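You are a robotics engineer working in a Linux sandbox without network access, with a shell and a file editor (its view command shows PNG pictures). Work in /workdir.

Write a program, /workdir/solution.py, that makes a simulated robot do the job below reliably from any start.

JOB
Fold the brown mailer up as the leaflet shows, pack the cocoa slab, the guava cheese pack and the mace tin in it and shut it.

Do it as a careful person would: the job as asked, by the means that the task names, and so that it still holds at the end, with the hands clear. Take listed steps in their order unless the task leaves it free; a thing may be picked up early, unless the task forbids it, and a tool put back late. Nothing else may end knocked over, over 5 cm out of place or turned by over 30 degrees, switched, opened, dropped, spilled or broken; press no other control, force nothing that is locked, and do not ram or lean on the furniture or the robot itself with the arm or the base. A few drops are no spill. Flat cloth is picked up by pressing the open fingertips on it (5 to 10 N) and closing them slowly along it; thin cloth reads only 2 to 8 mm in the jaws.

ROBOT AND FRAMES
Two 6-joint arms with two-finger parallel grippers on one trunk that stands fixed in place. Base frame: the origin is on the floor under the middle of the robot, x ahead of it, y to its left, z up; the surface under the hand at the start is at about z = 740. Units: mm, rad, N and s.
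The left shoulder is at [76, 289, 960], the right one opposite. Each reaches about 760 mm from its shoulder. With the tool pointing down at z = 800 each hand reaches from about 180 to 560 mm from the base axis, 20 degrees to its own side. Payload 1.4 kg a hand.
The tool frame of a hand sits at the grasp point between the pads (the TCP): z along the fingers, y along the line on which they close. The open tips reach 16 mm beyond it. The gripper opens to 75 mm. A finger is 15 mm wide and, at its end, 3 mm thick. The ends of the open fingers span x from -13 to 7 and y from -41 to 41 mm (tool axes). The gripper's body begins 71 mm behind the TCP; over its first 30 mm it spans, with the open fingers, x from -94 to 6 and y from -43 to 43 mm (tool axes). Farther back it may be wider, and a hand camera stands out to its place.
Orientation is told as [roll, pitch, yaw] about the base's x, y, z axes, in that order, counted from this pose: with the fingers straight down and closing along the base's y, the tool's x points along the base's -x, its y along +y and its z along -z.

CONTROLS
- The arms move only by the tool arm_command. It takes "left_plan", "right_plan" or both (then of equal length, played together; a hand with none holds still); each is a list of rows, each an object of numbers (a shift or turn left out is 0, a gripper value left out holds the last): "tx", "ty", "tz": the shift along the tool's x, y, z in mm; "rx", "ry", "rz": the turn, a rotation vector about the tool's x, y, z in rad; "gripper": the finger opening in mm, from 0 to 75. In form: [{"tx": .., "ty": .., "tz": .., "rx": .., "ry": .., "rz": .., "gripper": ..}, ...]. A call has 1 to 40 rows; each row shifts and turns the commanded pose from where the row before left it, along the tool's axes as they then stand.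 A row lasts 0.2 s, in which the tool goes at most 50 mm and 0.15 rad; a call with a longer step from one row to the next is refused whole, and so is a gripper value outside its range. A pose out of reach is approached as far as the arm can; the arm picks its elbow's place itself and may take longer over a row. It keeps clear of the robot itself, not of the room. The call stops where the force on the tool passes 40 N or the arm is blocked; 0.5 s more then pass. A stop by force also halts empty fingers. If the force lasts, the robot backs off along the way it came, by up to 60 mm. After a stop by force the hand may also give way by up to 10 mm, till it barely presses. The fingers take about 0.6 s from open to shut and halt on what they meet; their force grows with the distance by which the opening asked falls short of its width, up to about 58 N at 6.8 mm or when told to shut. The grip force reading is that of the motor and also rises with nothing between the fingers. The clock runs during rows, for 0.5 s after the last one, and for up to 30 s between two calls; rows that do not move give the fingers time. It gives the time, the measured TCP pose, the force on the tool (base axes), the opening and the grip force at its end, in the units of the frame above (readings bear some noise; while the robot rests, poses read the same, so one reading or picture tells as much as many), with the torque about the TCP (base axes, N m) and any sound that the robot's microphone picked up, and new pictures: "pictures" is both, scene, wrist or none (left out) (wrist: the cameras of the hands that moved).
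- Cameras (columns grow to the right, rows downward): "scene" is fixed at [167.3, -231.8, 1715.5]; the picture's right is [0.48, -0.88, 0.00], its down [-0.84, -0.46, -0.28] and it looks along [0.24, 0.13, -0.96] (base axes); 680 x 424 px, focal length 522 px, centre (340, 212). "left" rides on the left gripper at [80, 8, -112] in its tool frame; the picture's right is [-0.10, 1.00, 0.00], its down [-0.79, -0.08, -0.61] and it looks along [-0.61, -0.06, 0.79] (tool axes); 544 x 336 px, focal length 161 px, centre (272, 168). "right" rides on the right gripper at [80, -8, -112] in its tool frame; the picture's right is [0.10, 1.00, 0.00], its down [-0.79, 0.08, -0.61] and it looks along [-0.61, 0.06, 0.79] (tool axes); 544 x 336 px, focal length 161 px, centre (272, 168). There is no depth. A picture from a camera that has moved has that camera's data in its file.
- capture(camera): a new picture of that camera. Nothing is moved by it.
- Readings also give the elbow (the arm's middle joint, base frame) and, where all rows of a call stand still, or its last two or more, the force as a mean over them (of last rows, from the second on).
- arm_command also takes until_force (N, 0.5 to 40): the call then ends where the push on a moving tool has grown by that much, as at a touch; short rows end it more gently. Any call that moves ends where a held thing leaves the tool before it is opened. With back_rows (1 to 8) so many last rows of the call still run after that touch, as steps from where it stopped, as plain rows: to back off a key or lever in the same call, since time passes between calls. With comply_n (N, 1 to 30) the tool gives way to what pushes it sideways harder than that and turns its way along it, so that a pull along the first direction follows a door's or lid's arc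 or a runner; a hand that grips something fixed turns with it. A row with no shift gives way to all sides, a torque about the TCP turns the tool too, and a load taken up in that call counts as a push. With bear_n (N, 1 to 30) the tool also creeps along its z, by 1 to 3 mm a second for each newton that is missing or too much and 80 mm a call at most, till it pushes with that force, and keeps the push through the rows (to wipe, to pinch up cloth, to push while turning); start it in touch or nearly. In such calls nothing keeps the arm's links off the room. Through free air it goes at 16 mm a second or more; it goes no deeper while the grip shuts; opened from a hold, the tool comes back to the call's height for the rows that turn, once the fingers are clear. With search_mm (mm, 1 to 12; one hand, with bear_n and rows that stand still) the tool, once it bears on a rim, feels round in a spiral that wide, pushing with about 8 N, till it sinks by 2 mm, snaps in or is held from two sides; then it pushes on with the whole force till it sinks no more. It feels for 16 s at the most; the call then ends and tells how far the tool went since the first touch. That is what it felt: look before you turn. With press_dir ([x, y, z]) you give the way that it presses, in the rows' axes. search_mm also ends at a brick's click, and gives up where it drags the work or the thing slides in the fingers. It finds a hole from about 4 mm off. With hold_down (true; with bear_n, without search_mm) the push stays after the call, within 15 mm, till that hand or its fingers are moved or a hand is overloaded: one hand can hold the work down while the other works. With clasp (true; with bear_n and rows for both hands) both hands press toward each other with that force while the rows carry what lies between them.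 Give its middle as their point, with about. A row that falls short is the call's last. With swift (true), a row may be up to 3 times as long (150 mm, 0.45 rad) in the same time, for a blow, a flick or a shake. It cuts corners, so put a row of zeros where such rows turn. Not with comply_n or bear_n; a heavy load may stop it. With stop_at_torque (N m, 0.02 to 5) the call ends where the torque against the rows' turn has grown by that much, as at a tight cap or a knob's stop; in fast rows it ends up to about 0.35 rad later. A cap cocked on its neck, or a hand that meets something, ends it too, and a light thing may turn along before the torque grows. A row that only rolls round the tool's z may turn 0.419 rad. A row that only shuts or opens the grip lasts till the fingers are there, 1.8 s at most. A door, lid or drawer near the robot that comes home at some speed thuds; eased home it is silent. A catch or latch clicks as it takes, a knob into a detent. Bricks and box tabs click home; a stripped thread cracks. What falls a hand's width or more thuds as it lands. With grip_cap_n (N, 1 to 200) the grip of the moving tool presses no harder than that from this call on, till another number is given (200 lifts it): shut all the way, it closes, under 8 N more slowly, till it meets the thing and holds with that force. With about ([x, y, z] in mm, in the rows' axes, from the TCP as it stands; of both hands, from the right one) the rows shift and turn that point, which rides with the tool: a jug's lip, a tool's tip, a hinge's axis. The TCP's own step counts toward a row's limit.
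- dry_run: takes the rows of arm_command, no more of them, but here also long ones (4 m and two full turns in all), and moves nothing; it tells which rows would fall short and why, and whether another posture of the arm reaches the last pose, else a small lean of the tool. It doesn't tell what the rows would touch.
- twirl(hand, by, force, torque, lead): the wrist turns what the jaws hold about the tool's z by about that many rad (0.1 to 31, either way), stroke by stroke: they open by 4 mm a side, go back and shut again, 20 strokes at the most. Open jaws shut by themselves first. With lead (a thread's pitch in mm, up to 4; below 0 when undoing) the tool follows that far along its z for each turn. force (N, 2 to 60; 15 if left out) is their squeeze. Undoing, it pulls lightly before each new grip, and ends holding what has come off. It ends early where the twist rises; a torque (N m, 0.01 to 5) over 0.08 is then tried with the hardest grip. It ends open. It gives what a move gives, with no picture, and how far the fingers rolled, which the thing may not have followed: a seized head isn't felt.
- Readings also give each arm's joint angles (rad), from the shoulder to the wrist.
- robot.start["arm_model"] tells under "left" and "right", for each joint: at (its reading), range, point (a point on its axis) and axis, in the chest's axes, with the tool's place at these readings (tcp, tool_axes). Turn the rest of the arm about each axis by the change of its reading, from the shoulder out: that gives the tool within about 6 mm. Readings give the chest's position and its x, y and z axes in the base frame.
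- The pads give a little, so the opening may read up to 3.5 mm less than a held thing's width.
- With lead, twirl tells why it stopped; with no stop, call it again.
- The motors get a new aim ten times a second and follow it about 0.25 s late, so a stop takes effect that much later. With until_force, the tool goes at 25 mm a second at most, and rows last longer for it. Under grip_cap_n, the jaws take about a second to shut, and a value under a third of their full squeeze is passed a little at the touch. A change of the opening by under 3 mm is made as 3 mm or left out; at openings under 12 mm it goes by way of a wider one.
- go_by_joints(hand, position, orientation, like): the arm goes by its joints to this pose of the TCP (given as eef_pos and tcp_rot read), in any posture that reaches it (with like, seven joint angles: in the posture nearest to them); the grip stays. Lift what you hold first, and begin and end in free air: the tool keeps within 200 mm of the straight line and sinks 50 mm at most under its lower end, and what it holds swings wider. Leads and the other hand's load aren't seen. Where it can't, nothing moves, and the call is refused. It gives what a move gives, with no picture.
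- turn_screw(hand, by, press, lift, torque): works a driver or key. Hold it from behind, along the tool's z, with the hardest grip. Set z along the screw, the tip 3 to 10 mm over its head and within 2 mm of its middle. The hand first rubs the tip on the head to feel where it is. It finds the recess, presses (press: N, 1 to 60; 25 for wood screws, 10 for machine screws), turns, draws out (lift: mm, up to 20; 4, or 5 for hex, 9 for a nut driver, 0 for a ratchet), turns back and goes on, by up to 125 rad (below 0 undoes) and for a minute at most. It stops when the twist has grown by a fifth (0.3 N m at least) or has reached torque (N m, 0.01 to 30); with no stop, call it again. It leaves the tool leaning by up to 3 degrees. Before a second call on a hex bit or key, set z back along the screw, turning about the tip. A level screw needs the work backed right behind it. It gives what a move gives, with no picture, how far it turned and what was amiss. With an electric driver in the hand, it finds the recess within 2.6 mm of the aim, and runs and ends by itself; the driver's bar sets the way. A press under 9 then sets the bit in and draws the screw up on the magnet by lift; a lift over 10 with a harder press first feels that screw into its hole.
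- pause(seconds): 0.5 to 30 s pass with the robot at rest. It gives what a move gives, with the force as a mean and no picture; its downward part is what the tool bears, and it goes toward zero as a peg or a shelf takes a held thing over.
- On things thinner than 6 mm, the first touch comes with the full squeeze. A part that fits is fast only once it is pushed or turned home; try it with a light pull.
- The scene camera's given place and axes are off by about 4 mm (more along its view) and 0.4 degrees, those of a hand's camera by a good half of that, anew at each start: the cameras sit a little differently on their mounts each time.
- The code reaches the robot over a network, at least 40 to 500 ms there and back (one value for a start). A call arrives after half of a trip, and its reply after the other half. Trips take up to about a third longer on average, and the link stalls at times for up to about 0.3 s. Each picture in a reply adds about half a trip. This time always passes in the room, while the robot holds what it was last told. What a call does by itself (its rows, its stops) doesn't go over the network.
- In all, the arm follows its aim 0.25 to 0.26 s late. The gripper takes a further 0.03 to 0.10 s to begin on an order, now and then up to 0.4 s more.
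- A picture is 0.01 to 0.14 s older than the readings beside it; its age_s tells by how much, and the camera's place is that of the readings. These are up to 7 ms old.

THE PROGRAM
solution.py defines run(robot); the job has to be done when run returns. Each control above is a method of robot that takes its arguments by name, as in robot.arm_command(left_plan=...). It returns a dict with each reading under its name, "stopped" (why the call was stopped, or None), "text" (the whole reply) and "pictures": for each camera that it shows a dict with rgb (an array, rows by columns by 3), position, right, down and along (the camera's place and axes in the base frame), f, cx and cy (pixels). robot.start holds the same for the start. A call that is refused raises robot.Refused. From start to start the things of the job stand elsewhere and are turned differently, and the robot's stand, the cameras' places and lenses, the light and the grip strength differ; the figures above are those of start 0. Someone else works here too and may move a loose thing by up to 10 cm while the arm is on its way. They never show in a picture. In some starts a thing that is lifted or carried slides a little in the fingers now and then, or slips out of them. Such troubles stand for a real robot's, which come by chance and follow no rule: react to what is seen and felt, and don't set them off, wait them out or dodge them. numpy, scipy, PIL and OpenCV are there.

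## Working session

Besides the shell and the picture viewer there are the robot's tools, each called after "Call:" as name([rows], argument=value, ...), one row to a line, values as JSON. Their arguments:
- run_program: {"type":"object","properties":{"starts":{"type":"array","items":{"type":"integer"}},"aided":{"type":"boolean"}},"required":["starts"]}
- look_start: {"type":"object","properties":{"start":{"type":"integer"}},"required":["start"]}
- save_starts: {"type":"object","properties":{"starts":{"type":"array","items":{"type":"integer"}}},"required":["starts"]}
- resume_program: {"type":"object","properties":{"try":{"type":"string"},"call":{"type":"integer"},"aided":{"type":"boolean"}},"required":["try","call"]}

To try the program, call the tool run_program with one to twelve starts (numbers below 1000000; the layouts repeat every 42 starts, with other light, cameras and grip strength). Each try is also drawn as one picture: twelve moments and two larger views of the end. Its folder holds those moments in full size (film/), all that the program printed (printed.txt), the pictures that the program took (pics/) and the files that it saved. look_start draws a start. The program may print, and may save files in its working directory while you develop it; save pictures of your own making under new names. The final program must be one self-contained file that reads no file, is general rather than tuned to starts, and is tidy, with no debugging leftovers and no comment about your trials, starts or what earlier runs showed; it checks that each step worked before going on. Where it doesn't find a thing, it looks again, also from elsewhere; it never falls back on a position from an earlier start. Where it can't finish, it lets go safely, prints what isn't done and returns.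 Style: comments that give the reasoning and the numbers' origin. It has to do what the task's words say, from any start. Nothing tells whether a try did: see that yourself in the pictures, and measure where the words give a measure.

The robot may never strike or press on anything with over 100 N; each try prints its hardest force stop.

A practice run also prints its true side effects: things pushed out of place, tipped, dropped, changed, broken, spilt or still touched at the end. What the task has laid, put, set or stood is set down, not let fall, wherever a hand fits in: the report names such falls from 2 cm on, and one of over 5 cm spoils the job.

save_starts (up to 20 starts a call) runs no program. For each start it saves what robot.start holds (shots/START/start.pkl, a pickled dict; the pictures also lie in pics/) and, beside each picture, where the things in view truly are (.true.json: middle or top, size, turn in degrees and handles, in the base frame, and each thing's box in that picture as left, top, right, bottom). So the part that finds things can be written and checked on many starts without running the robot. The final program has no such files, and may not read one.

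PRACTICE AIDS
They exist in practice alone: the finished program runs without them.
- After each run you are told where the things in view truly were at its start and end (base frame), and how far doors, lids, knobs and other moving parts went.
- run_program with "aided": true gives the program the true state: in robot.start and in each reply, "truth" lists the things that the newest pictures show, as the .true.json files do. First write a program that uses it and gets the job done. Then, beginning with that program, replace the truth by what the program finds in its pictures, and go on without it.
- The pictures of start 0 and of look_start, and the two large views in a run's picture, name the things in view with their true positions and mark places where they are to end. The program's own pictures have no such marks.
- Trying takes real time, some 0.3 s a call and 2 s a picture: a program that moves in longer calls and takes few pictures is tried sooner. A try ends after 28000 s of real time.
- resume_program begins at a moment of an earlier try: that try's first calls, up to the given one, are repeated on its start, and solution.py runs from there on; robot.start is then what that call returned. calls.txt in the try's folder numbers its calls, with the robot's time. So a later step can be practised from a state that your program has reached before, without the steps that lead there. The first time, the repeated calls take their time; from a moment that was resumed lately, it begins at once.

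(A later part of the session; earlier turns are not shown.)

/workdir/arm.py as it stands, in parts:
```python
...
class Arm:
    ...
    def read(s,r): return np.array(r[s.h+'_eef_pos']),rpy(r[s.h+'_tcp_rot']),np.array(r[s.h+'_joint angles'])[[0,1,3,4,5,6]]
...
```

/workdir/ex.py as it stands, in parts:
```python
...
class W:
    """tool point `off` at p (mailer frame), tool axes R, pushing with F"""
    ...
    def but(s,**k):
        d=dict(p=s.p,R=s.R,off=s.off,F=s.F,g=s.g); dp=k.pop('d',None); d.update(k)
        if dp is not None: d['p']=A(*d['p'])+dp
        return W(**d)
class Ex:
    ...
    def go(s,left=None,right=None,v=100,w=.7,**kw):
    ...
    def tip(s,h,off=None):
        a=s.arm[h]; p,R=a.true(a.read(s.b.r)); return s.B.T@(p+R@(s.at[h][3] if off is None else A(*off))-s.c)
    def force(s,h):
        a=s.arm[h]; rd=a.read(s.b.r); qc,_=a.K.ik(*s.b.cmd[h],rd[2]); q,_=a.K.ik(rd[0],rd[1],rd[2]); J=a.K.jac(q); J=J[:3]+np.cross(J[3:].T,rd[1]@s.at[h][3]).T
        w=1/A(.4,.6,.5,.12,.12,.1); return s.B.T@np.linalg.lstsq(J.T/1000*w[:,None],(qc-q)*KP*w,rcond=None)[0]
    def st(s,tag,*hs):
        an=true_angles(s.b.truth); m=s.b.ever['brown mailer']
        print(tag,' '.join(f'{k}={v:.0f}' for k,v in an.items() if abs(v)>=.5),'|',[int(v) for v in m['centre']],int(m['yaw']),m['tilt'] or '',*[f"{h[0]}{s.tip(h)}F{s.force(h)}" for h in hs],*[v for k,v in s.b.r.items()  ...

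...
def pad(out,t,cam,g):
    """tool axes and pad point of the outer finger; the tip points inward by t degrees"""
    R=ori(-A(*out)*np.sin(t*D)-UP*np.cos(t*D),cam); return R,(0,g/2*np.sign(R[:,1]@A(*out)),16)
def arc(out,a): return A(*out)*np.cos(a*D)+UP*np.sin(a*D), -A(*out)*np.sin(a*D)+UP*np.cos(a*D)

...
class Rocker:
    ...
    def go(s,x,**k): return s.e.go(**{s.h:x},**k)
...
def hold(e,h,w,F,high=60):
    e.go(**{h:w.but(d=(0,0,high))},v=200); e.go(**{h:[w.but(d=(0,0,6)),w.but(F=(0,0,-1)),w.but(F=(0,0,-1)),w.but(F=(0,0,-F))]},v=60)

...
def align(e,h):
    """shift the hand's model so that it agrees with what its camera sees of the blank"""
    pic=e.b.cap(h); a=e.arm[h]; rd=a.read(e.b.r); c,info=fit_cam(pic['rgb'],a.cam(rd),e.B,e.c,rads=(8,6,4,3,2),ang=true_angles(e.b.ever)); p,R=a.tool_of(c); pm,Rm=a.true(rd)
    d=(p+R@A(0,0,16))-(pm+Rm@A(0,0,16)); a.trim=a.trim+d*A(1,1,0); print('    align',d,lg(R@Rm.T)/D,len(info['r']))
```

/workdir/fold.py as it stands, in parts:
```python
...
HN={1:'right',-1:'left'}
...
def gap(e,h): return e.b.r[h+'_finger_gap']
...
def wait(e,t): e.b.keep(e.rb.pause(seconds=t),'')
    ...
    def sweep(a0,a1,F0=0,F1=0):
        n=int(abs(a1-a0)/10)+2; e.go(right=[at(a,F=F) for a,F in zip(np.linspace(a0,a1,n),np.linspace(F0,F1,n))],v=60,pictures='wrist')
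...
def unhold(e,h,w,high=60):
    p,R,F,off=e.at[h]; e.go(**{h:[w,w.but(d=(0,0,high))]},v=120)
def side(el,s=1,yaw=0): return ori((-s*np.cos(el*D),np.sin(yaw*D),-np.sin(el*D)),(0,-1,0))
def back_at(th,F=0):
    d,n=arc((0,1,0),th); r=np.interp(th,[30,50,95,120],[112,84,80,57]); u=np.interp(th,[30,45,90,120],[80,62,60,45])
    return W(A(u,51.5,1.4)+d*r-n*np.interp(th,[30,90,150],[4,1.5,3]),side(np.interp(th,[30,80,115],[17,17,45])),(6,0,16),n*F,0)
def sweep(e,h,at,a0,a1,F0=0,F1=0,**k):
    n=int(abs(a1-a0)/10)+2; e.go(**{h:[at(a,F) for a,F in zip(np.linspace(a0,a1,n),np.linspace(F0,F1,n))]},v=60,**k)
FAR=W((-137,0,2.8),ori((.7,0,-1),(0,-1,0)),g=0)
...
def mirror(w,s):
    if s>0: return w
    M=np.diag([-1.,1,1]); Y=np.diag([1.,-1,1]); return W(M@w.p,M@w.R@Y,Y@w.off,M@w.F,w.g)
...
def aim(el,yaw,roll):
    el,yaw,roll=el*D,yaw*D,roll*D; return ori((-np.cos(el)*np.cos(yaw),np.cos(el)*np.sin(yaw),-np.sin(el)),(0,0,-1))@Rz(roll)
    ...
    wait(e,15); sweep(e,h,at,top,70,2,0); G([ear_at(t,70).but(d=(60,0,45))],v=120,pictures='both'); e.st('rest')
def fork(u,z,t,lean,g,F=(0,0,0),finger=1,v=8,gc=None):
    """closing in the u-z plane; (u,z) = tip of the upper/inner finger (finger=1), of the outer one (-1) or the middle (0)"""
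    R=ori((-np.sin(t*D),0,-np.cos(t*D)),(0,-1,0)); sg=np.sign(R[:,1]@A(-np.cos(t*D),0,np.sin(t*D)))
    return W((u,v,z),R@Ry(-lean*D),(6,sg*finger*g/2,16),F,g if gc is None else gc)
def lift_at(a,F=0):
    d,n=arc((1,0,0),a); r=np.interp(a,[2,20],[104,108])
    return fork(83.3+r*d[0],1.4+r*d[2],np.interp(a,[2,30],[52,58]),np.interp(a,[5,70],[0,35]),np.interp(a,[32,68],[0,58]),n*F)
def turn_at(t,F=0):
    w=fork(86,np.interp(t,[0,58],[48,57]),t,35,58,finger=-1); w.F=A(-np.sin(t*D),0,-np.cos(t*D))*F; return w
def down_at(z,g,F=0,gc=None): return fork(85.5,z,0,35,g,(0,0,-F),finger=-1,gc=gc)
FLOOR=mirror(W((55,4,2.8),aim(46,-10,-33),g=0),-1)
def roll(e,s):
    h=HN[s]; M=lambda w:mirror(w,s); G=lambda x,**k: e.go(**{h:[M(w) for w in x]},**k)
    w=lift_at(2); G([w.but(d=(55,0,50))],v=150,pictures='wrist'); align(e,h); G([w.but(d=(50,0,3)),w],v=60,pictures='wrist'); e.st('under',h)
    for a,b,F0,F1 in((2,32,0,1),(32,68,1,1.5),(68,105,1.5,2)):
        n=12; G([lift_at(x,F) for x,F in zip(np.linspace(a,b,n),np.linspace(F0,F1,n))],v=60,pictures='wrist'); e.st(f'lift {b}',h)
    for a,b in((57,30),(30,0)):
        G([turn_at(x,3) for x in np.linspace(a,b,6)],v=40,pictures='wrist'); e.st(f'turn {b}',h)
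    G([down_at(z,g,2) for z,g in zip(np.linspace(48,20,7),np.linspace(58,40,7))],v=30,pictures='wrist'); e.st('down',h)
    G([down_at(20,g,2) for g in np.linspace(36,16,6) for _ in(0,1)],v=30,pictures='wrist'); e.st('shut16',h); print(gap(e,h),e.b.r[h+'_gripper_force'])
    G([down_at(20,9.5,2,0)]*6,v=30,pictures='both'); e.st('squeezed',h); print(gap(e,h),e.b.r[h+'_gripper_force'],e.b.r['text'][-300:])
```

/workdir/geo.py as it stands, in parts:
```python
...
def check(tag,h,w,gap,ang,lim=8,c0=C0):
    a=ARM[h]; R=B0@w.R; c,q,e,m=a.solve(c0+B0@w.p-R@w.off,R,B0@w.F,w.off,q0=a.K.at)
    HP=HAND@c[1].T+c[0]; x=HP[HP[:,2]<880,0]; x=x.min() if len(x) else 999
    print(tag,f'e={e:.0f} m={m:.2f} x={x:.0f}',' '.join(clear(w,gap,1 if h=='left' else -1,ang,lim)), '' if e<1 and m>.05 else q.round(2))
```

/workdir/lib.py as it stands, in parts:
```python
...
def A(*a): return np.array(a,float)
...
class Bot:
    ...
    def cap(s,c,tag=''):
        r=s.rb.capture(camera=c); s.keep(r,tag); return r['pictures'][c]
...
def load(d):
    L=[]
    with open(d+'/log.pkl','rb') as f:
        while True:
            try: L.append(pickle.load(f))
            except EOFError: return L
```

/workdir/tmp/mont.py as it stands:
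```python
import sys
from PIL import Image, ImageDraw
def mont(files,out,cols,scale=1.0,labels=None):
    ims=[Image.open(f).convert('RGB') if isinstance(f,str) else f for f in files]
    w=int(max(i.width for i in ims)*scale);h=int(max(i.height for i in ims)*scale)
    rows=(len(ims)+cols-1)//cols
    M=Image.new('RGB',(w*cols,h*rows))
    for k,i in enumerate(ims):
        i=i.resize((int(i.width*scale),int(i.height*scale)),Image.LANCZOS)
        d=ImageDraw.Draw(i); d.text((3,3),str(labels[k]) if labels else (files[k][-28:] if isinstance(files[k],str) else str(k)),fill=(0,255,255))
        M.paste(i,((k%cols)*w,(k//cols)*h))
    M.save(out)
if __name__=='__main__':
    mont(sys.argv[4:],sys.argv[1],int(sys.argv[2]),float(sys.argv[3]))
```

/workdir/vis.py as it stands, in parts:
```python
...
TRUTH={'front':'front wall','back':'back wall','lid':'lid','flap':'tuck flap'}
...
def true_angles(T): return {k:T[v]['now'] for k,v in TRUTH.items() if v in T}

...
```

```bash
cd /workdir && head -2 runs/044_start34/printed.txt; tail -1 runs/044_start34/calls.txt; cat > solution.py <<'E'
import sys; sys.path.insert(0,'/workdir')
from fold import *
def run(robot):
    e=Ex(robot,34); h='right'; e.at['left']=(*e.at['left'][:2],e.B@A(0,0,-20),e.at['left'][3])
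    def S(t):
        a=true_angles(e.b.ever); print(t,a['outerR'],a['topR'],a['innerR'],round(a['topR']+a['innerR'],1),gap(e,h),e.b.r[h+'_gripper_force'],e.tip(h),[l for l in e.b.r['text'].split('\n') if 'click' in l or 'sound' in l],e.b.r['stopped'])
    def at(g,t=-7,z=20): return fork(85.5+(66-z)*np.tan(-t*D),z,t,35,g,(0,0,0),finger=-1)
    e.go(right=[at(45,0)]*3+[at(45)],v=30,pictures='wrist',grip_cap_n=200); S('open')
    for g in(40,36,32,28,24,21,18,15,12):
        e.go(right=[at(g)]*3,v=30,pictures='wrist'); S(g)
    wait(e,10); e.b.cap(h); S('held')
    for g in(16,20,24,30):
        e.go(right=[at(g)]*3,v=30,pictures='wrist'); S(g)
E
python3 - <<'E'
from vis import *
import glob
from PIL import Image
fs=sorted(glob.glob('runs/036_start34/pics/*_right.png'))+sorted(glob.glob('runs/020_start34/pics/*_right.png'))
print(len(fs),fs[:3])
E
```

```text
open front=77 back=68 fearR=89 bearR=89 outerR=88 topR=39 innerR=105 fearL=-26 bearL=-14 | [366, 15, 741] -87  r[85.5  9.8 21.5]F[ 0.1 -0.6  0.2]
     44.6 0.5 [0.2, -1.5, 0.5]
136 348.0 s arm_command
18 ['runs/036_start34/pics/009_right.png', 'runs/036_start34/pics/013_right.png', 'runs/036_start34/pics/022_right.png']
```

Call:
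resume_program(try="044_start34", call=136, aided=true)

```text
start 34: the program ran to its end; ended at 378 s after 16 calls; force stops 0; side effects: spice mailer right side is still touched; spice mailer right inner is still touched; picture: runs/045_start34/film.png
truly, at the start (base frame, mm): brown mailer middle [341.0, 49.0, 741.0], turned -81.0 degrees; cocoa slab middle [543.0, 255.0, 748.0], turned -61.0 degrees; brown mailer inside top [345.0, 50.0, 743.0], turned -81.0 degrees; guava cheese pack middle [552.0, 411.0, 748.0], turned -31.0 degrees; mace tin middle [595.0, -233.0, 748.0], turned -163.0 degrees; brown mailer right wall top middle [365.0, -101.0, 741.0], turned to -0.0 degrees (shut 90.0, open 0.0); brown mailer right outer wall middle [359.0, -65.0, 741.0], turned to -0.0 degrees (shut 90.0, open 0.0); brown mailer right front ear middle [276.0, -65.0, 741.0], turned to -0.0 degrees (shut 90.0, open 0.0); brown mailer right inner wall middle [370.0, -135.0, 741.0], turned to -0.0 degrees (shut 90.0, open 0.0); brown mailer right back ear middle [439.0, -39.0, 741.0], turned to 0.0 degrees (shut 90.0, open 0.0); brown mailer front wall middle [259.0, 36.0, 741.0], turned to 0.0 degrees (shut 90.0, open 0.0); brown mailer left inner wall middle [313.0, 234.0, 741.0], turned to -0.0 degrees (shut 90.0, open 0.0); brown mailer left wall top middle [318.0, 199.0, 741.0], turned to -0.0 degrees (shut 90.0, open 0.0); brown mailer left outer wall middle [324.0, 164.0, 741.0], turned to -0.0 degrees (shut 90.0, open 0.0); brown mailer back wall middle [425.0, 62.0, 741.0], turned to -0.0 degrees (shut 90.0, open 0.0); brown mailer left front ear middle [244.0, 138.0, 741.0], turned to -0.0 degrees (shut 90.0, open 0.0)
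truly, at the end (base frame, mm): brown mailer middle [372.0, 10.0, 745.0], turned -85.0 degrees; cocoa slab middle [543.0, 255.0, 748.0], turned -61.0 degrees; brown mailer inside top [376.0, 11.0, 746.0], turned -85.0 degrees; guava cheese pack middle [552.0, 411.0, 748.0], turned -31.0 degrees; mace tin middle [595.0, -233.0, 748.0], turned -163.0 degrees; brown mailer right inner wall middle [377.0, -57.0, 787.0], turned to 111.2 degrees (shut 90.0, open 0.0); brown mailer right outer wall middle [379.0, -72.0, 781.0], turned to 89.5 degrees (shut 90.0, open 0.0); brown mailer right front ear middle [343.0, -71.0, 783.0], turned to 89.3 degrees (shut 90.0, open 0.0); brown mailer right wall top middle [378.0, -68.0, 815.0], turned to 51.6 degrees (shut 90.0, open 0.0); brown mailer right back ear middle [420.0, -65.0, 785.0], turned to 89.4 degrees (shut 90.0, open 0.0); brown mailer left outer wall middle [362.0, 126.0, 742.0], turned to 1.8 degrees (shut 90.0, open 0.0); brown mailer left back ear middle [430.0, 119.0, 768.0], turned to -10.5 degrees (shut 90.0, open 0.0); brown mailer left front ear middle [296.0, 106.0, 770.0], turned to -24.5 degrees (shut 90.0, open 0.0); brown mailer back wall middle [435.0, 17.0, 775.0], turned to 67.8 degrees (shut 90.0, open 0.0); brown mailer front wall middle [314.0, 6.0, 777.0], turned to 79.2 degrees (shut 90.0, open 0.0); brown mailer left wall top middle [358.0, 161.0, 742.0], turned to 0.4 degrees (shut 90.0, open 0.0)
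truly, parts that move: brown mailer right wall top turns from 90 (shut) to 0 (open) degrees: -0 at the start, -0 to 69.4 on the way, 51.6 at the end; brown mailer right outer wall turns from 90 (shut) to 0 (open) degrees: -0 at the start, -0 to 90.4 on the way, 89.5 at the end; brown mailer right front ear turns from 90 (shut) to 0 (open) degrees: -0 at the start, -0 to 90.3 on the way, 89.3 at the end; brown mailer right inner wall turns from 90 (shut) to 0 (open) degrees: -0 at the start, -0 to 123.1 on the way, 111.2 at the end; brown mailer right back ear turns from 90 (shut) to 0 (open) degrees: 0 at the start, 0 to 90.3 on the way, 89.4 at the end; brown mailer front wall turns from 90 (shut) to 0 (open) degrees: 0 at the start, 0 to 79.2 on the way, 79.2 at the end; brown mailer left inner wall turns from 90 (shut) to 0 (open) degrees: -0 at the start, -0 to -0 on the way, -0 at the end; brown mailer left wall top turns from 90 (shut) to 0 (open) degrees: -0 at the start, -0 to 0.4 on the way, 0.4 at the end
RESYNC  right None [('right hand out of reach, approached as far as the arm can', "row 1 (row 1: the arm would meet the robot's body; short by 5.0 mm and 0.017 rad)")]
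open 88.6 69.4 85.3 154.7 45.0 0.1 [90.7 -2.3 -1.1] [] None
40 88.8 56.1 100.3 156.4 40.2 1.0 [90.  -2.9  4.3] [] None
36 89.8 53.7 113.7 167.4 36.3 0.1 [96.5 -4.6  4.5] [] None
32 89.8 53.7 114.0 167.7 32.3 0.4 [93.8 -4.1  4.1] [] None
28 89.8 53.7 114.5 168.2 28.5 0.8 [91.1 -3.9  3.7] [] None
24 90.3 54.2 116.4 170.6 23.8 1.6 [89.6 -4.2  3.2] [] None
21 90.2 55.1 118.8 173.9 20.2 0.9 [90.  -4.5  3. ] [] None
18 90.3 56.4 120.2 176.6 17.3 2.0 [90.5 -4.6  2.8] [] None
RESYNC  right stopped in row 3 (right hand): the held thing left the tool; the commanded pose is now the measured one []
15 90.4 57.7 119.9 177.6 14.7 2.4 [84.3  2.6  6.1] [] stopped in row 3 (right hand): the held thing left the tool; the commanded pose is now the measured one
RESYNC  right stopped in row 5 (right hand): the held thing left the tool; the commanded pose is now the measured one []
12 90.4 58.8 119.8 178.6 12.2 1.5 [87.7  2.5 14.2] [] stopped in row 5 (right hand): the held thing left the tool; the commanded pose is now the measured one
held 90.4 58.9 119.3 178.2 12.0 1.4 [85.3  2.9 14.1] [] None
16 90.3 56.1 118.7 174.8 16.2 0.9 [89.6  5.  16.4] [] None
20 90.1 54.2 117.4 171.6 20.2 0.7 [91.2  5.2 17.2] [] None
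24 89.8 53.1 114.9 168.0 24.3 0.8 [91.8  6.1 18.2] [] None
30 89.5 51.6 111.2 162.8 30.4 1.1 [92.5  6.6 19.3] [] None
```

```bash
cd /workdir
python3 - <<'E'
s=open('fold.py').read()
i=s.index('def lift_at')
s=s[:i]+'''GAP=25
def lift_at(a,F=0):
    d,n=arc((1,0,0),a); r=np.interp(a,[2,20,50,98],[104,106,100,80])
    return fork(83.3+r*d[0],1.4+r*d[2],np.interp(a,[2,30],[52,58]),np.interp(a,[5,70],[0,35]),np.interp(a,[32,68],[0,GAP]),n*F)
def turn_at(t,F=0):
    w=fork(86,np.interp(t,[0,58],[56,59]),t,35,GAP,finger=-1); f=np.interp(t,[0,58],[270,232])*D; w.F=A(np.cos(f),0,np.sin(f))*F; return w
def down_at(z,g,F=0,gc=None,t=0): return fork(85.5+(66-z)*np.tan(-t*D),z,t,35,g,(0,0,-F),finger=-1,gc=gc)
FLOOR=mirror(W((55,4,2.8),aim(46,-10,-33),g=0),-1)
def roll(e,s):
    h=HN[s]; M=lambda w:mirror(w,s); G=lambda x,**k: e.go(**{h:[M(w) for w in x]},**k); c='RL'[s<0]
    def S(t):
        a=true_angles(e.b.ever); print(t,[a[k+c] for k in('outer','top','inner','fear','bear')],gap(e,h),e.b.r[h+'_gripper_force'],e.tip(h),e.force(h),[l for l in e.b.r['text'].split('\\n') if 'click' in l or 'sound' in l],e.b.r['stopped'] or '')
    w=lift_at(2); G([w.but(d=(55,0,50))],v=150,pictures='wrist',grip_cap_n=200); align(e,h); G([w.but(d=(50,0,3)),w],v=60)
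    for a,b,F0,F1 in((2,68,0,1.5),(68,97,1.5,2)):
        n=14; G([lift_at(x,F) for x,F in zip(np.linspace(a,b,n),np.linspace(F0,F1,n))],v=60,pictures='wrist'); S(f'lift {b}')
    for a,b,F in((58,45,5),(45,30,7),(30,15,7),(15,0,6)):
        G([turn_at(x,F) for x in np.linspace(a,b,4)],v=40,pictures='wrist'); S(f'turn {b}')
    G([down_at(45,GAP,4)]*2,v=30,pictures='wrist'); S('down45')
    G([down_at(20,GAP,2,t=-4)]*2,v=30,pictures='wrist'); S('down20')
    G([down_at(20,g,1,0,t=-4) for g in(22,18,14,11,10,10,10,10,10,10)],v=30,pictures='wrist',grip_cap_n=20); S('squeezed')
'''
open('fold.py','w').write(s)
E
cat > solution.py <<'E'
import sys; sys.path.insert(0,'/workdir')
from fold import *
def run(robot):
    e=Ex(robot,34); e.at['left']=(*e.at['left'][:2],e.B@A(0,0,-30),e.at['left'][3]); unhold(e,'left',FAR,70); e.go(left=FLOOR.but(d=(-40,0,70)),pictures='wrist'); align(e,'left'); hold(e,'left',FLOOR,24,30); roll(e,1)
    e.go(right=[down_at(20,g,0) for g in(15,25,35,35,35)],v=30,pictures='wrist'); e.st('open','right')
E
```

```text
(no output)
```

Call:
resume_program(try="042_start34", call=109, aided=true)

```text
start 34: the program ran to its end; ended at 330 s after 18 calls; force stops 0; side effects: spice mailer is still touched; spice mailer right side is still touched; spice mailer right inner is still touched; picture: runs/046_start34/film.png
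truly, at the start (base frame, mm): brown mailer middle [341.0, 49.0, 741.0], turned -81.0 degrees; cocoa slab middle [543.0, 255.0, 748.0], turned -61.0 degrees; brown mailer inside top [345.0, 50.0, 743.0], turned -81.0 degrees; guava cheese pack middle [552.0, 411.0, 748.0], turned -31.0 degrees; mace tin middle [595.0, -233.0, 748.0], turned -163.0 degrees; brown mailer right wall top middle [365.0, -101.0, 741.0], turned to -0.0 degrees (shut 90.0, open 0.0); brown mailer right outer wall middle [359.0, -65.0, 741.0], turned to -0.0 degrees (shut 90.0, open 0.0); brown mailer right front ear middle [276.0, -65.0, 741.0], turned to -0.0 degrees (shut 90.0, open 0.0); brown mailer right inner wall middle [370.0, -135.0, 741.0], turned to -0.0 degrees (shut 90.0, open 0.0); brown mailer right back ear middle [439.0, -39.0, 741.0], turned to 0.0 degrees (shut 90.0, open 0.0); brown mailer front wall middle [259.0, 36.0, 741.0], turned to 0.0 degrees (shut 90.0, open 0.0); brown mailer left inner wall middle [313.0, 234.0, 741.0], turned to -0.0 degrees (shut 90.0, open 0.0); brown mailer left wall top middle [318.0, 199.0, 741.0], turned to -0.0 degrees (shut 90.0, open 0.0); brown mailer left outer wall middle [324.0, 164.0, 741.0], turned to -0.0 degrees (shut 90.0, open 0.0); brown mailer back wall middle [425.0, 62.0, 741.0], turned to -0.0 degrees (shut 90.0, open 0.0); brown mailer left front ear middle [244.0, 138.0, 741.0], turned to -0.0 degrees (shut 90.0, open 0.0)
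truly, at the end (base frame, mm): brown mailer middle [366.0, 11.0, 741.0], turned -87.0 degrees; cocoa slab middle [543.0, 255.0, 748.0], turned -61.0 degrees; brown mailer inside top [370.0, 11.0, 743.0], turned -87.0 degrees; guava cheese pack middle [552.0, 411.0, 748.0], turned -31.0 degrees; mace tin middle [595.0, -233.0, 748.0], turned -163.0 degrees; brown mailer right inner wall middle [370.0, -53.0, 784.0], turned to 103.0 degrees (shut 90.0, open 0.0); brown mailer right outer wall middle [371.0, -73.0, 774.0], turned to 88.9 degrees (shut 90.0, open 0.0); brown mailer right wall top middle [371.0, -71.0, 809.0], turned to 48.0 degrees (shut 90.0, open 0.0); brown mailer right back ear middle [413.0, -66.0, 779.0], turned to 89.6 degrees (shut 90.0, open 0.0); brown mailer right front ear middle [334.0, -71.0, 777.0], turned to 89.1 degrees (shut 90.0, open 0.0); brown mailer left outer wall middle [359.0, 127.0, 742.0], turned to 0.0 degrees (shut 90.0, open 0.0); brown mailer left back ear middle [428.0, 117.0, 768.0], turned to -14.3 degrees (shut 90.0, open 0.0); brown mailer left front ear middle [292.0, 107.0, 769.0], turned to -26.1 degrees (shut 90.0, open 0.0); brown mailer left wall top middle [357.0, 163.0, 742.0], turned to 0.5 degrees (shut 90.0, open 0.0); brown mailer back wall middle [430.0, 15.0, 772.0], turned to 68.2 degrees (shut 90.0, open 0.0); brown mailer front wall middle [307.0, 8.0, 773.0], turned to 76.7 degrees (shut 90.0, open 0.0)
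truly, parts that move: brown mailer right wall top turns from 90 (shut) to 0 (open) degrees: -0 at the start, -0.5 to 66.4 on the way, 48 at the end; brown mailer right outer wall turns from 90 (shut) to 0 (open) degrees: -0 at the start, -0 to 94.5 on the way, 88.9 at the end; brown mailer right front ear turns from 90 (shut) to 0 (open) degrees: -0 at the start, -0 to 110.1 on the way, 89.1 at the end; brown mailer right inner wall turns from 90 (shut) to 0 (open) degrees: -0 at the start, -0 to 121 on the way, 103 at the end; brown mailer right back ear turns from 90 (shut) to 0 (open) degrees: 0 at the start, 0 to 101.8 on the way, 89.6 at the end; brown mailer front wall turns from 90 (shut) to 0 (open) degrees: 0 at the start, 0 to 76.7 on the way, 76.7 at the end; brown mailer left inner wall turns from 90 (shut) to 0 (open) degrees: -0 at the start, -0 to 24.6 on the way, 24.6 at the end; brown mailer left wall top turns from 90 (shut) to 0 (open) degrees: -0 at the start, -0 to 0.5 on the way, 0.5 at the end
    align [0.5 0.9 2.9] [-0.3 -0.1 -0.5] 132
    align [-0.3  1.8  2.7] [ 0.5 -0.1 -0.4] 112
lift 68 [55.4, 7.8, 40.3, 90.7, 94.1] 25.3 0.0 [116.3  11.3  91.4] [-1.  -0.   0.1] [] 
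lift 97 [90.6, 4.0, 30.8, 91.3, 94.1] 25.3 0.5 [69.3  9.5 89.4] [-1.4  0.3 -1.4] [] 
turn 45 [94.1, 11.8, 46.2, 106.9, 100.7] 25.4 0.8 [80.   6.9 60.3] [-0.  -0.5 -3.8] [] 
turn 30 [94.5, 31.1, 57.8, 110.1, 101.8] 25.4 1.3 [79.   6.2 56.7] [ 1.2 -1.7 -3.2] [] 
turn 15 [94.2, 55.0, 57.7, 109.4, 101.7] 25.3 0.5 [80.7  6.  54.3] [ 0.9 -1.4 -3.6] [] 
turn 0 [92.6, 66.4, 64.5, 102.8, 99.4] 25.3 1.2 [81.   6.2 52.3] [ 1.3 -1.1 -2.8] [] 
down45 [91.7, 63.2, 81.4, 98.7, 96.3] 24.6 0.6 [82.8  8.  45.5] [ 0.   0.6 -4.5] [] 
down20 [90.9, 59.2, 102.7, 94.1, 93.2] 24.8 1.4 [83.8 11.3 23.5] [ 0.3  0.2 -3. ] [] 
squeezed [90.3, 58.5, 121.0, 89.9, 89.9] 9.4 18.7 [84.9 12.5 22.3] [ 0.3 -0.6 -0.9] [] 
open front=77 back=68 fearR=89 bearR=90 outerR=89 topR=48 innerR=103 fearL=-26 bearL=-14 topL=0 | [366, 11, 741] -87  r[83.6 11.4 22.4]F[ 0.2 -0.5 -0. ]
```

```bash
cd /workdir && cat >> fold.py <<'E'
def tap(e):
    out=A(0,-1,0); R=pad(out,22,(1,0,0),75)[0]@Ry(-22*D)
    def at(a,F=0): d,n=arc(out,a); return W(A(50,-51.5,1.4)+d*52-n*4,R,(6,0,16),n*F,0)
    e.go(right=[at(60).but(d=(30,0,50)),at(60)],v=120); sweep(e,'right',at,60,96,0,2,pictures='wrist'); e.st('tapF','right'); wait(e,2)
    e.go(right=[at(75),at(75).but(d=(60,0,50))],pictures='wrist'); e.st('rest')
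    w=back_at(55); e.go(right=[W((180,40,100),side(30),g=0),w.but(d=(100,0,10)),w],v=120); sweep(e,'right',back_at,55,97,0,1.5,pictures='wrist'); e.st('tapB','right'); wait(e,2)
    e.go(right=[back_at(75),back_at(75).but(d=(110,0,10))],pictures='wrist'); e.st('rest')
E
cat > solution.py <<'E'
import sys; sys.path.insert(0,'/workdir')
from fold import *
def run(robot):
    e=Ex(robot,34); e.at['left']=(*e.at['left'][:2],e.B@A(0,0,-30),e.at['left'][3]); tap(e); unhold(e,'left',FAR,70); e.go(left=FLOOR.but(d=(-40,0,70)),pictures='wrist'); align(e,'left'); hold(e,'left',FLOOR,24,30); roll(e,1)
    e.go(right=[down_at(20,g,0) for g in(15,25,35,35,35)],v=30,pictures='wrist'); e.st('open','right')
E
```

```text
(no output)
```

Call:
resume_program(try="042_start34", call=109, aided=true)

```text
start 34: the program ran to its end; ended at 354 s after 26 calls; force stops 0; side effects: spice mailer is still touched; spice mailer right inner is still touched; picture: runs/047_start34/film.png
truly, at the start (base frame, mm): brown mailer middle [341.0, 49.0, 741.0], turned -81.0 degrees; cocoa slab middle [543.0, 255.0, 748.0], turned -61.0 degrees; brown mailer inside top [345.0, 50.0, 743.0], turned -81.0 degrees; guava cheese pack middle [552.0, 411.0, 748.0], turned -31.0 degrees; mace tin middle [595.0, -233.0, 748.0], turned -163.0 degrees; brown mailer right wall top middle [365.0, -101.0, 741.0], turned to -0.0 degrees (shut 90.0, open 0.0); brown mailer right outer wall middle [359.0, -65.0, 741.0], turned to -0.0 degrees (shut 90.0, open 0.0); brown mailer right front ear middle [276.0, -65.0, 741.0], turned to -0.0 degrees (shut 90.0, open 0.0); brown mailer right inner wall middle [370.0, -135.0, 741.0], turned to -0.0 degrees (shut 90.0, open 0.0); brown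 mailer right back ear middle [439.0, -39.0, 741.0], turned to 0.0 degrees (shut 90.0, open 0.0); brown mailer front wall middle [259.0, 36.0, 741.0], turned to 0.0 degrees (shut 90.0, open 0.0); brown mailer left inner wall middle [313.0, 234.0, 741.0], turned to -0.0 degrees (shut 90.0, open 0.0); brown mailer left wall top middle [318.0, 199.0, 741.0], turned to -0.0 degrees (shut 90.0, open 0.0); brown mailer left outer wall middle [324.0, 164.0, 741.0], turned to -0.0 degrees (shut 90.0, open 0.0); brown mailer back wall middle [425.0, 62.0, 741.0], turned to -0.0 degrees (shut 90.0, open 0.0); brown mailer left front ear middle [244.0, 138.0, 741.0], turned to -0.0 degrees (shut 90.0, open 0.0)
truly, at the end (base frame, mm): brown mailer middle [366.0, 8.0, 741.0], turned -87.0 degrees; cocoa slab middle [543.0, 255.0, 748.0], turned -61.0 degrees; brown mailer inside top [370.0, 9.0, 743.0], turned -87.0 degrees; guava cheese pack middle [552.0, 411.0, 748.0], turned -31.0 degrees; mace tin middle [595.0, -233.0, 748.0], turned -163.0 degrees; brown mailer right inner wall middle [370.0, -56.0, 783.0], turned to 100.4 degrees (shut 90.0, open 0.0); brown mailer right outer wall middle [371.0, -76.0, 774.0], turned to 88.4 degrees (shut 90.0, open 0.0); brown mailer right wall top middle [371.0, -74.0, 809.0], turned to 51.7 degrees (shut 90.0, open 0.0); brown mailer right back ear middle [412.0, -70.0, 779.0], turned to 88.8 degrees (shut 90.0, open 0.0); brown mailer right front ear middle [342.0, -73.0, 772.0], turned to 90.2 degrees (shut 90.0, open 0.0); brown mailer left outer wall middle [360.0, 124.0, 742.0], turned to 0.0 degrees (shut 90.0, open 0.0); brown mailer left back ear middle [428.0, 114.0, 768.0], turned to -14.3 degrees (shut 90.0, open 0.0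); brown mailer left front ear middle [300.0, 105.0, 773.0], turned to -26.1 degrees (shut 90.0, open 0.0); brown mailer back wall middle [429.0, 12.0, 772.0], turned to 68.8 degrees (shut 90.0, open 0.0); brown mailer left wall top middle [358.0, 160.0, 742.0], turned to 0.5 degrees (shut 90.0, open 0.0); brown mailer front wall middle [315.0, 6.0, 774.0], turned to 91.1 degrees (shut 90.0, open 0.0)
truly, parts that move: brown mailer right wall top turns from 90 (shut) to 0 (open) degrees: -0 at the start, -0.5 to 68.7 on the way, 51.7 at the end; brown mailer right outer wall turns from 90 (shut) to 0 (open) degrees: -0 at the start, -0 to 90.5 on the way, 88.4 at the end; brown mailer right front ear turns from 90 (shut) to 0 (open) degrees: -0 at the start, -0 to 91.2 on the way, 90.2 at the end; brown mailer right inner wall turns from 90 (shut) to 0 (open) degrees: -0 at the start, -0 to 119.2 on the way, 100.4 at the end; brown mailer right back ear turns from 90 (shut) to 0 (open) degrees: 0 at the start, 0 to 94.1 on the way, 88.8 at the end; brown mailer front wall turns from 90 (shut) to 0 (open) degrees: 0 at the start, 0 to 92.7 on the way, 91.1 at the end; brown mailer left inner wall turns from 90 (shut) to 0 (open) degrees: -0 at the start, -0 to 24.6 on the way, 24.6 at the end; brown mailer left wall top turns from 90 (shut) to 0 (open) degrees: -0 at the start, -0 to 0.5 on the way, 0.5 at the end
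tapF front=93 back=68 fearR=91 bearR=94 topR=-0 fearL=-26 bearL=-14 topL=0 innerL=25 | [366, 11, 741] -87  r[ 49.4 -50.   54.2]F[-0.1  2.5 -0.8]
rest front=91 fearR=91 bearR=94 topR=-0 fearL=-26 bearL=-14 topL=0 innerL=25 | [366, 11, 741] -87 
tapB back=93 lid=2 fearR=91 bearR=94 wingR=18 fearL=-26 bearL=-14 topL=0 innerL=25 | [366, 11, 741] -87  r[57.8 49.1 79.1]F[-0.7 -2.3 -0.8]
rest bearR=94 topR=-0 innerR=24 wingR=18 fearL=-26 bearL=-14 topL=0 innerL=25 | [366, 11, 742] -87 
    align [0.2 3.6 3.2] [-0.3 -0.4  0.2] 149
    align [0.4 4.1 1.9] [ 0.5  0.5 -0.2] 101
lift 68 [53.7, 7.0, 36.8, 90.7, 94.0] 25.0 0.0 [121.6  15.1  88.4] [-3.  -0.3  0.5] [] 
lift 97 [90.4, 1.2, 20.7, 90.7, 94.0] 25.1 0.0 [76.3 14.4 85.6] [-4. -0. -1.] [] 
turn 45 [90.5, 14.2, 47.3, 91.1, 94.0] 25.3 0.7 [86.2 13.8 59.6] [-1.6 -1.5 -3.8] [] 
turn 30 [90.4, 40.2, 50.4, 91.2, 94.0] 25.4 1.4 [82.1  9.9 57.4] [ 0.5 -2.5 -3.1] [] 
turn 15 [90.4, 61.6, 50.8, 90.9, 94.0] 25.4 0.9 [82.5  8.2 54.8] [ 0.6 -1.9 -3.5] [] 
turn 0 [90.1, 68.7, 62.8, 90.7, 94.0] 25.3 0.6 [83.   8.2 53.1] [ 0.9 -1.8 -2.7] [] 
down45 [88.2, 64.8, 83.9, 90.7, 88.7] 25.1 0.6 [85.1  9.1 43.9] [-0.1 -0.5 -3. ] [] 
down20 [89.1, 63.8, 100.1, 90.7, 89.1] 25.3 1.3 [85.6  9.8 21.6] [ 0.3  0.1 -2.1] [] 
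squeezed [90.4, 60.4, 119.2, 89.9, 90.0] 9.1 26.7 [85.7 11.4 21.1] [ 0.4 -0.7 -0. ] [] 
open front=91 back=69 fearR=90 bearR=89 outerR=88 topR=52 innerR=100 fearL=-26 bearL=-14 topL=0 | [366, 8, 741] -87  r[84.8 11.5 22.3]F[ 0.  -0.7  0.1]
```

```bash
cd /workdir && cat > tmp/angs.py <<'E'
import sys; sys.path.insert(0,'/workdir')
from vis import *
import glob
d=glob.glob(f'/workdir/runs/{sys.argv[1]}*')[0]; keys=sys.argv[2:]
for i,r in enumerate(load(d)):
    T={t['name'].replace('brown mailer ',''):t for t in r.get('truth',[])}; a=true_angles(T)
    if r.get('pictures'): print(i,r.get('time_s'),[a.get(k,'-') for k in keys],[T[TRUTH[k]]['centre'][2] if TRUTH[k] in T else '-' for k in keys])
E
python3 tmp/angs.py 047 back bearR wingR front; python3 tmp/mont.py tmp/m.png 3 1 $(ls runs/047_start34/pics/*right.png | tail -9)
```

```text
0 292.6 ['-', 94.1, '-', '-'] ['-', 779.0, '-', '-']
2 298.7 [68.3, 94.1, '-', 92.7] [772.0, 779.0, '-', 774.0]
4 302.9 ['-', 94.1, '-', 91.2] ['-', 779.0, '-', 774.0]
6 311.2 [92.9, 94.1, 17.8, '-'] [774.0, 771.0, 855.0, '-']
8 316.1 ['-', 94.1, 17.8, '-'] ['-', 773.0, 856.0, '-']
10 323.7 [89.0, '-', 17.8, '-'] [774.0, '-', 856.0, '-']
11 None [89.0, '-', 17.8, '-'] [774.0, '-', 856.0, '-']
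14 329.4 [89.0, '-', '-', 91.2] [774.0, '-', '-', 774.0]
15 None [89.0, '-', '-', 91.2] [774.0, '-', '-', 774.0]
17 335.4 [80.1, 94.0, 40.6, 91.2] [774.0, 776.0, 857.0, 774.0]
18 338.9 [71.3, 94.0, 108.9, '-'] [772.0, 778.0, 857.0, '-']
19 340.6 [69.8, 94.0, 61.4, '-'] [772.0, 778.0, 856.0, '-']
20 342.1 [69.8, 94.0, 61.3, '-'] [772.0, 778.0, 856.0, '-']
21 343.6 [69.8, 94.0, 61.3, '-'] [772.0, 778.0, 856.0, '-']
22 345.1 [69.7, 94.0, 61.2, '-'] [772.0, 778.0, 856.0, '-']
23 346.9 [69.5, 88.7, 61.2, '-'] [772.0, 779.0, 856.0, '-']
24 348.8 [69.5, 89.1, '-', 91.1] [772.0, 779.0, '-', 774.0]
25 351.4 [69.0, 90.0, '-', 91.1] [772.0, 779.0, '-', 774.0]
26 353.6 [68.8, 88.8, '-', 91.1] [772.0, 779.0, '-', 774.0]
```

View /workdir/tmp/m.png

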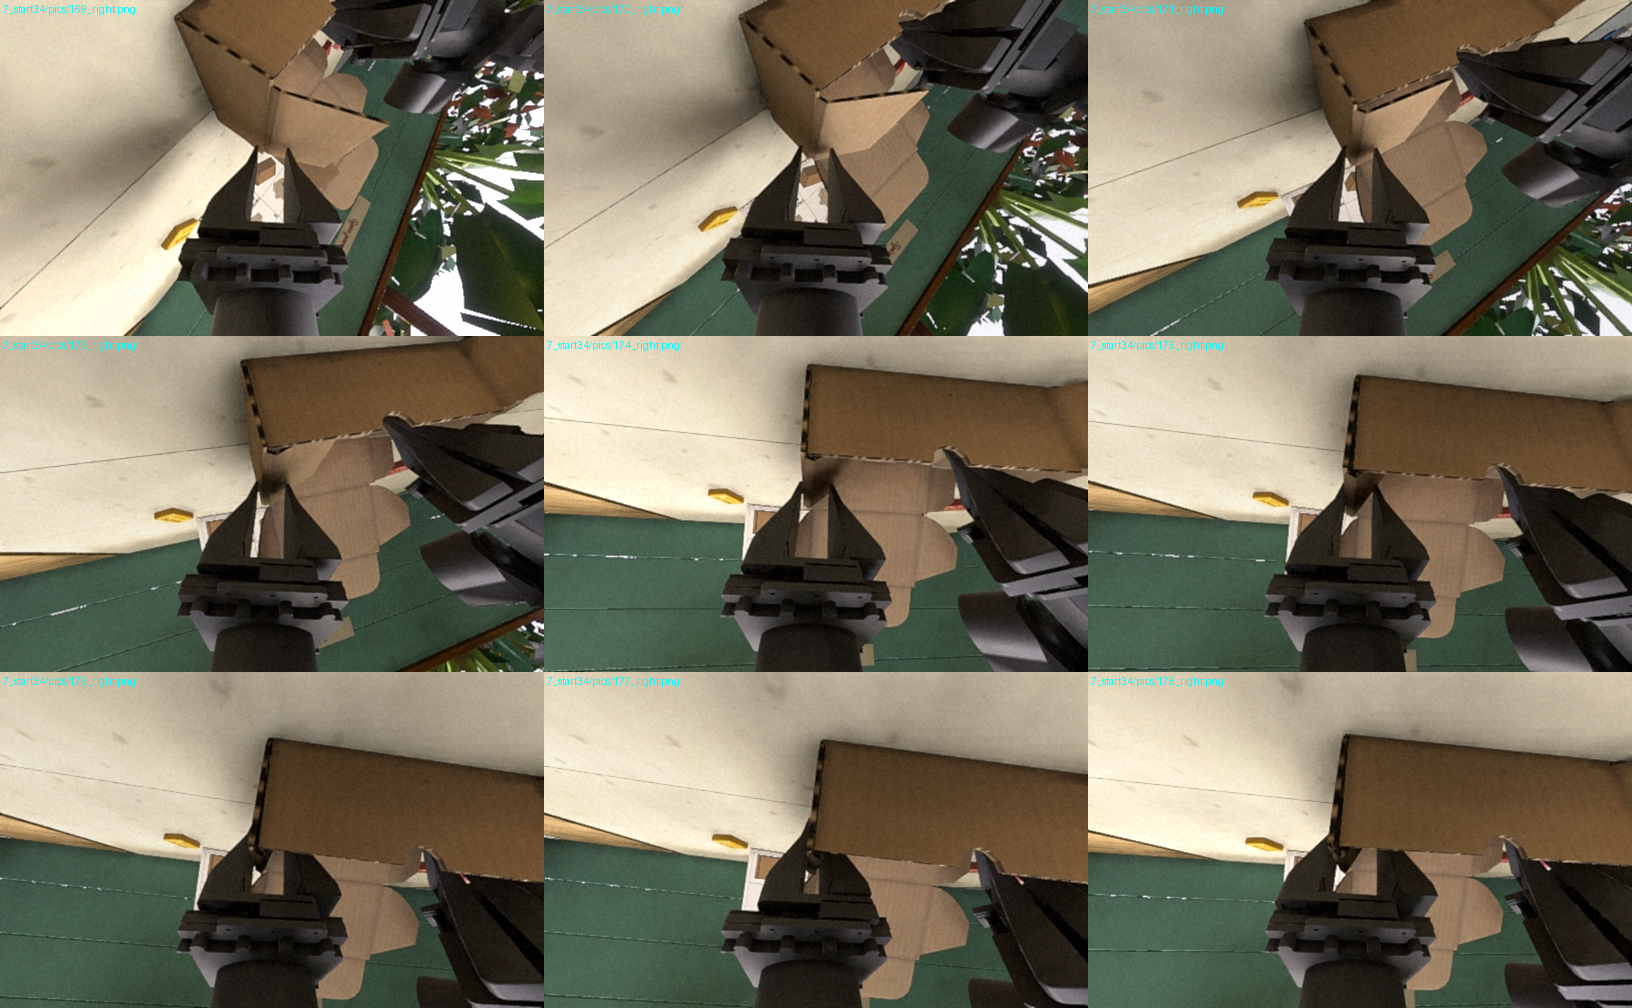

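```bash
cd /workdir; python3 - <<'E'
s=open('fold.py').read()
s=s.replace("finger=1,v=8,gc=None","finger=1,v=-4,gc=None").replace("np.interp(a,[5,70],[0,35])","np.interp(a,[5,50],[0,LEAN])").replace("t,35,GAP","t,LEAN,GAP").replace("z,t,35,g","z,t,LEAN,g").replace("GAP=25","GAP=25; LEAN=42").replace("down_at(20,","down_at(28,")
open('fold.py','w').write(s)
E
cat > tmp/c12.py <<'E'
import sys; sys.path.insert(0,'/workdir')
from opt import *
from fold import *
base={'front':91,'back':89,'innerR':24,'innerL':24,'fearR':91,'fearL':-26,'bearL':-14,'wingR':18,'bearR':94}
def an(o,t,i): return {**base,'outerR':o,'topR':t,'innerR':i}
H=FLOOR.but(F=(0,0,-22))
check('floor','left',H,0,base)
for w,a in((lift_at(2),an(0,0,24)),(lift_at(20,1),an(10,3,28)),(lift_at(40,1),an(28,3,28)),(lift_at(55,1),an(42,8,33)),(lift_at(68,1),an(55,8,33)),(lift_at(97,2),an(90,12,38)),(turn_at(30,7),an(90,35,50)),(turn_at(0,6),an(90,70,60)),(down_at(28,25,2,t=-4),an(90,70,75)),(down_at(28,10,2,t=-4),an(90,90,90))):
    check(str(w.p),'right',w,w.g,a,lim=12)
E
python3 tmp/c12.py; sed -n 116,119p runs/047_start34/calls.txt; sed -i 's/ tap(e);//; s/down_at(20/down_at(28/' solution.py
```

```text
floor e=0 m=0.28 x=248 base/tip:0 base/finger:4 front/finger:8 back/body:5 fearL/body:7 bearL/body:4 wingL/body:0 table/finger:7 
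[187.2  -4.    5. ] e=0 m=0.63 x=270 innerR/tip:2 innerR/finger:0 table/finger:9 
[182.9  -4.   37.7] e=0 m=0.54 x=242 innerR/tip:0 innerR/finger:0 
[161.4  -4.   67. ] e=0 m=0.35 x=216 innerR/tip:0 innerR/finger:0 
[139.5  -4.   81.6] e=0 m=0.19 x=208 innerR/tip:0 innerR/finger:3 
[118.   -4.   87.2] e=0 m=0.20 x=208 topR/tip:9 innerR/tip:0 innerR/finger:2 
[73.5 -4.  81.2] e=0 m=0.16 x=205 fearR/tip:11 outerR/tip:2 outerR/finger:10 topR/tip:7 topR/finger:10 innerR/tip:0 innerR/finger:8 
[86.  -4.  57.6] e=0 m=0.38 x=184 fearR/tip:9 outerR/tip:1 outerR/finger:6 topR/tip:6 topR/finger:6 innerR/tip:0 innerR/finger:4 
[86. -4. 56.] e=0 m=0.72 x=191 fearR/tip:8 fearR/finger:11 outerR/tip:1 outerR/finger:1 topR/tip:2 topR/finger:2 innerR/tip:0 innerR/finger:6 
[88.2 -4.  28. ] e=0 m=0.75 x=203 front/finger:5 front/body:10 fearR/tip:7 fearR/finger:5 bearR/tip:9 bearR/finger:9 outerR/tip:2 outerR/finger:1 topR/finger:2 topR/body:12 innerR/tip:0 innerR/finger:0 innerR/body:12 
[88.2 -4.  28. ] e=0 m=0.73 x=203 front/finger:6 front/body:11 fearR/tip:0 fearR/finger:0 bearR/tip:0 bearR/finger:1 outerR/tip:2 outerR/finger:1 topR/finger:1 innerR/tip:0 innerR/finger:0 
116 313.9 s pause
117 316.1 s arm_command
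118 319.3 s arm_command
119 323.7 s arm_command
```

Call:
resume_program(try="047_start34", call=117, aided=true)

```text
start 34: the program ran to its end; ended at 353 s after 18 calls; force stops 0; side effects: spice mailer is still touched; spice mailer right side is still touched; spice mailer right inner is still touched; picture: runs/048_start34/film.png
truly, at the start (base frame, mm): brown mailer middle [341.0, 49.0, 741.0], turned -81.0 degrees; cocoa slab middle [543.0, 255.0, 748.0], turned -61.0 degrees; brown mailer inside top [345.0, 50.0, 743.0], turned -81.0 degrees; guava cheese pack middle [552.0, 411.0, 748.0], turned -31.0 degrees; mace tin middle [595.0, -233.0, 748.0], turned -163.0 degrees; brown mailer right wall top middle [365.0, -101.0, 741.0], turned to -0.0 degrees (shut 90.0, open 0.0); brown mailer right outer wall middle [359.0, -65.0, 741.0], turned to -0.0 degrees (shut 90.0, open 0.0); brown mailer right front ear middle [276.0, -65.0, 741.0], turned to -0.0 degrees (shut 90.0, open 0.0); brown mailer right inner wall middle [370.0, -135.0, 741.0], turned to -0.0 degrees (shut 90.0, open 0.0); brown mailer right back ear middle [439.0, -39.0, 741.0], turned to 0.0 degrees (shut 90.0, open 0.0); brown mailer front wall middle [259.0, 36.0, 741.0], turned to 0.0 degrees (shut 90.0, open 0.0); brown mailer left inner wall middle [313.0, 234.0, 741.0], turned to -0.0 degrees (shut 90.0, open 0.0); brown mailer left wall top middle [318.0, 199.0, 741.0], turned to -0.0 degrees (shut 90.0, open 0.0); brown mailer left outer wall middle [324.0, 164.0, 741.0], turned to -0.0 degrees (shut 90.0, open 0.0); brown mailer back wall middle [425.0, 62.0, 741.0], turned to -0.0 degrees (shut 90.0, open 0.0); brown mailer left front ear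 middle [244.0, 138.0, 741.0], turned to -0.0 degrees (shut 90.0, open 0.0)
truly, at the end (base frame, mm): brown mailer middle [369.0, 9.0, 741.0], turned -85.0 degrees; cocoa slab middle [543.0, 255.0, 748.0], turned -61.0 degrees; brown mailer inside top [373.0, 9.0, 743.0], turned -85.0 degrees; guava cheese pack middle [552.0, 411.0, 748.0], turned -31.0 degrees; mace tin middle [595.0, -233.0, 748.0], turned -163.0 degrees; brown mailer right inner wall middle [374.0, -53.0, 787.0], turned to 113.5 degrees (shut 90.0, open 0.0); brown mailer right outer wall middle [376.0, -75.0, 774.0], turned to 89.0 degrees (shut 90.0, open 0.0); brown mailer right wall top middle [376.0, -74.0, 810.0], turned to 31.7 degrees (shut 90.0, open 0.0); brown mailer right front ear middle [348.0, -73.0, 772.0], turned to 90.7 degrees (shut 90.0, open 0.0); brown mailer right back ear middle [416.0, -68.0, 778.0], turned to 89.1 degrees (shut 90.0, open 0.0); brown mailer left outer wall middle [359.0, 124.0, 742.0], turned to 0.1 degrees (shut 90.0, open 0.0); brown mailer left back ear middle [427.0, 116.0, 769.0], turned to -14.3 degrees (shut 90.0, open 0.0); brown mailer left front ear middle [300.0, 103.0, 773.0], turned to -26.1 degrees (shut 90.0, open 0.0); brown mailer front wall middle [318.0, 4.0, 774.0], turned to 91.0 degrees (shut 90.0, open 0.0); brown mailer back wall middle [431.0, 14.0, 772.0], turned to 70.1 degrees (shut 90.0, open 0.0); brown mailer left wall top middle [356.0, 160.0, 742.0], turned to 0.5 degrees (shut 90.0, open 0.0)
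truly, parts that move: brown mailer right wall top turns from 90 (shut) to 0 (open) degrees: -0 at the start, -0.5 to 43.4 on the way, 31.7 at the end; brown mailer right outer wall turns from 90 (shut) to 0 (open) degrees: -0 at the start, -0 to 90.7 on the way, 89 at the end; brown mailer right front ear turns from 90 (shut) to 0 (open) degrees: -0 at the start, -0 to 100.5 on the way, 90.7 at the end; brown mailer right inner wall turns from 90 (shut) to 0 (open) degrees: -0 at the start, -0 to 130.1 on the way, 113.5 at the end; brown mailer right back ear turns from 90 (shut) to 0 (open) degrees: 0 at the start, 0 to 94.1 on the way, 89.1 at the end; brown mailer front wall turns from 90 (shut) to 0 (open) degrees: 0 at the start, 0 to 92.7 on the way, 91 at the end; brown mailer left inner wall turns from 90 (shut) to 0 (open) degrees: -0 at the start, -0 to 24.6 on the way, 24.6 at the end; brown mailer left wall top turns from 90 (shut) to 0 (open) degrees: -0 at the start, -0 to 0.5 on the way, 0.5 at the end
    align [0.7 3.1 3.3] [-0.3 -0.3 -0.2] 161
    align [-0.3  2.8  3.2] [ 0.4  0.4 -0.3] 88
lift 68 [52.9, 7.5, 38.2, 90.7, 94.1] 25.1 0.0 [122.5   3.6  90.2] [-3.8  0.  -0.1] [] 
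lift 97 [90.4, 3.3, 26.3, 90.7, 94.0] 25.3 0.2 [71.2  2.1 91.9] [-2.2 -0.2 -1.7] [] 
turn 45 [90.4, 10.8, 44.5, 90.9, 94.0] 25.3 0.3 [82.6  0.7 64.7] [-3.   0.8 -6.3] [] 
turn 30 [90.5, 15.2, 58.6, 96.2, 94.0] 25.3 0.1 [81.6  0.4 63.8] [-3.3  1.6 -9.3] [] 
turn 15 [90.7, 15.8, 76.0, 100.5, 94.0] 25.3 0.0 [81.7  0.6 62.9] [-1.7  0.7 -8.9] [] 
turn 0 [90.5, 15.8, 93.1, 97.1, 94.0] 25.4 1.0 [83.1  2.3 63.2] [-0.8  0.5 -8.2] [] 
down45 [90.5, 15.5, 94.3, 96.6, 94.0] 25.6 2.0 [83.1  2.7 62.8] [ -2.7   7.1 -15.4] [] 
down20 [90.5, 21.4, 130.1, 92.9, 90.1] 26.2 10.6 [85.6  5.4 37.2] [-0.8 -0.1 -4.9] [] 
squeezed [90.5, 43.4, 124.5, 91.6, 90.0] 15.4 13.3 [83.5  5.5 36.6] [-0.2 -0.5 -2.9] [] 
open front=91 back=70 fearR=91 bearR=89 outerR=89 topR=32 innerR=114 fearL=-26 bearL=-14 topL=0 | [369, 9, 741] -85  r[85.4  2.1 32.7]F[-0.4 -1.  -0.7]
```

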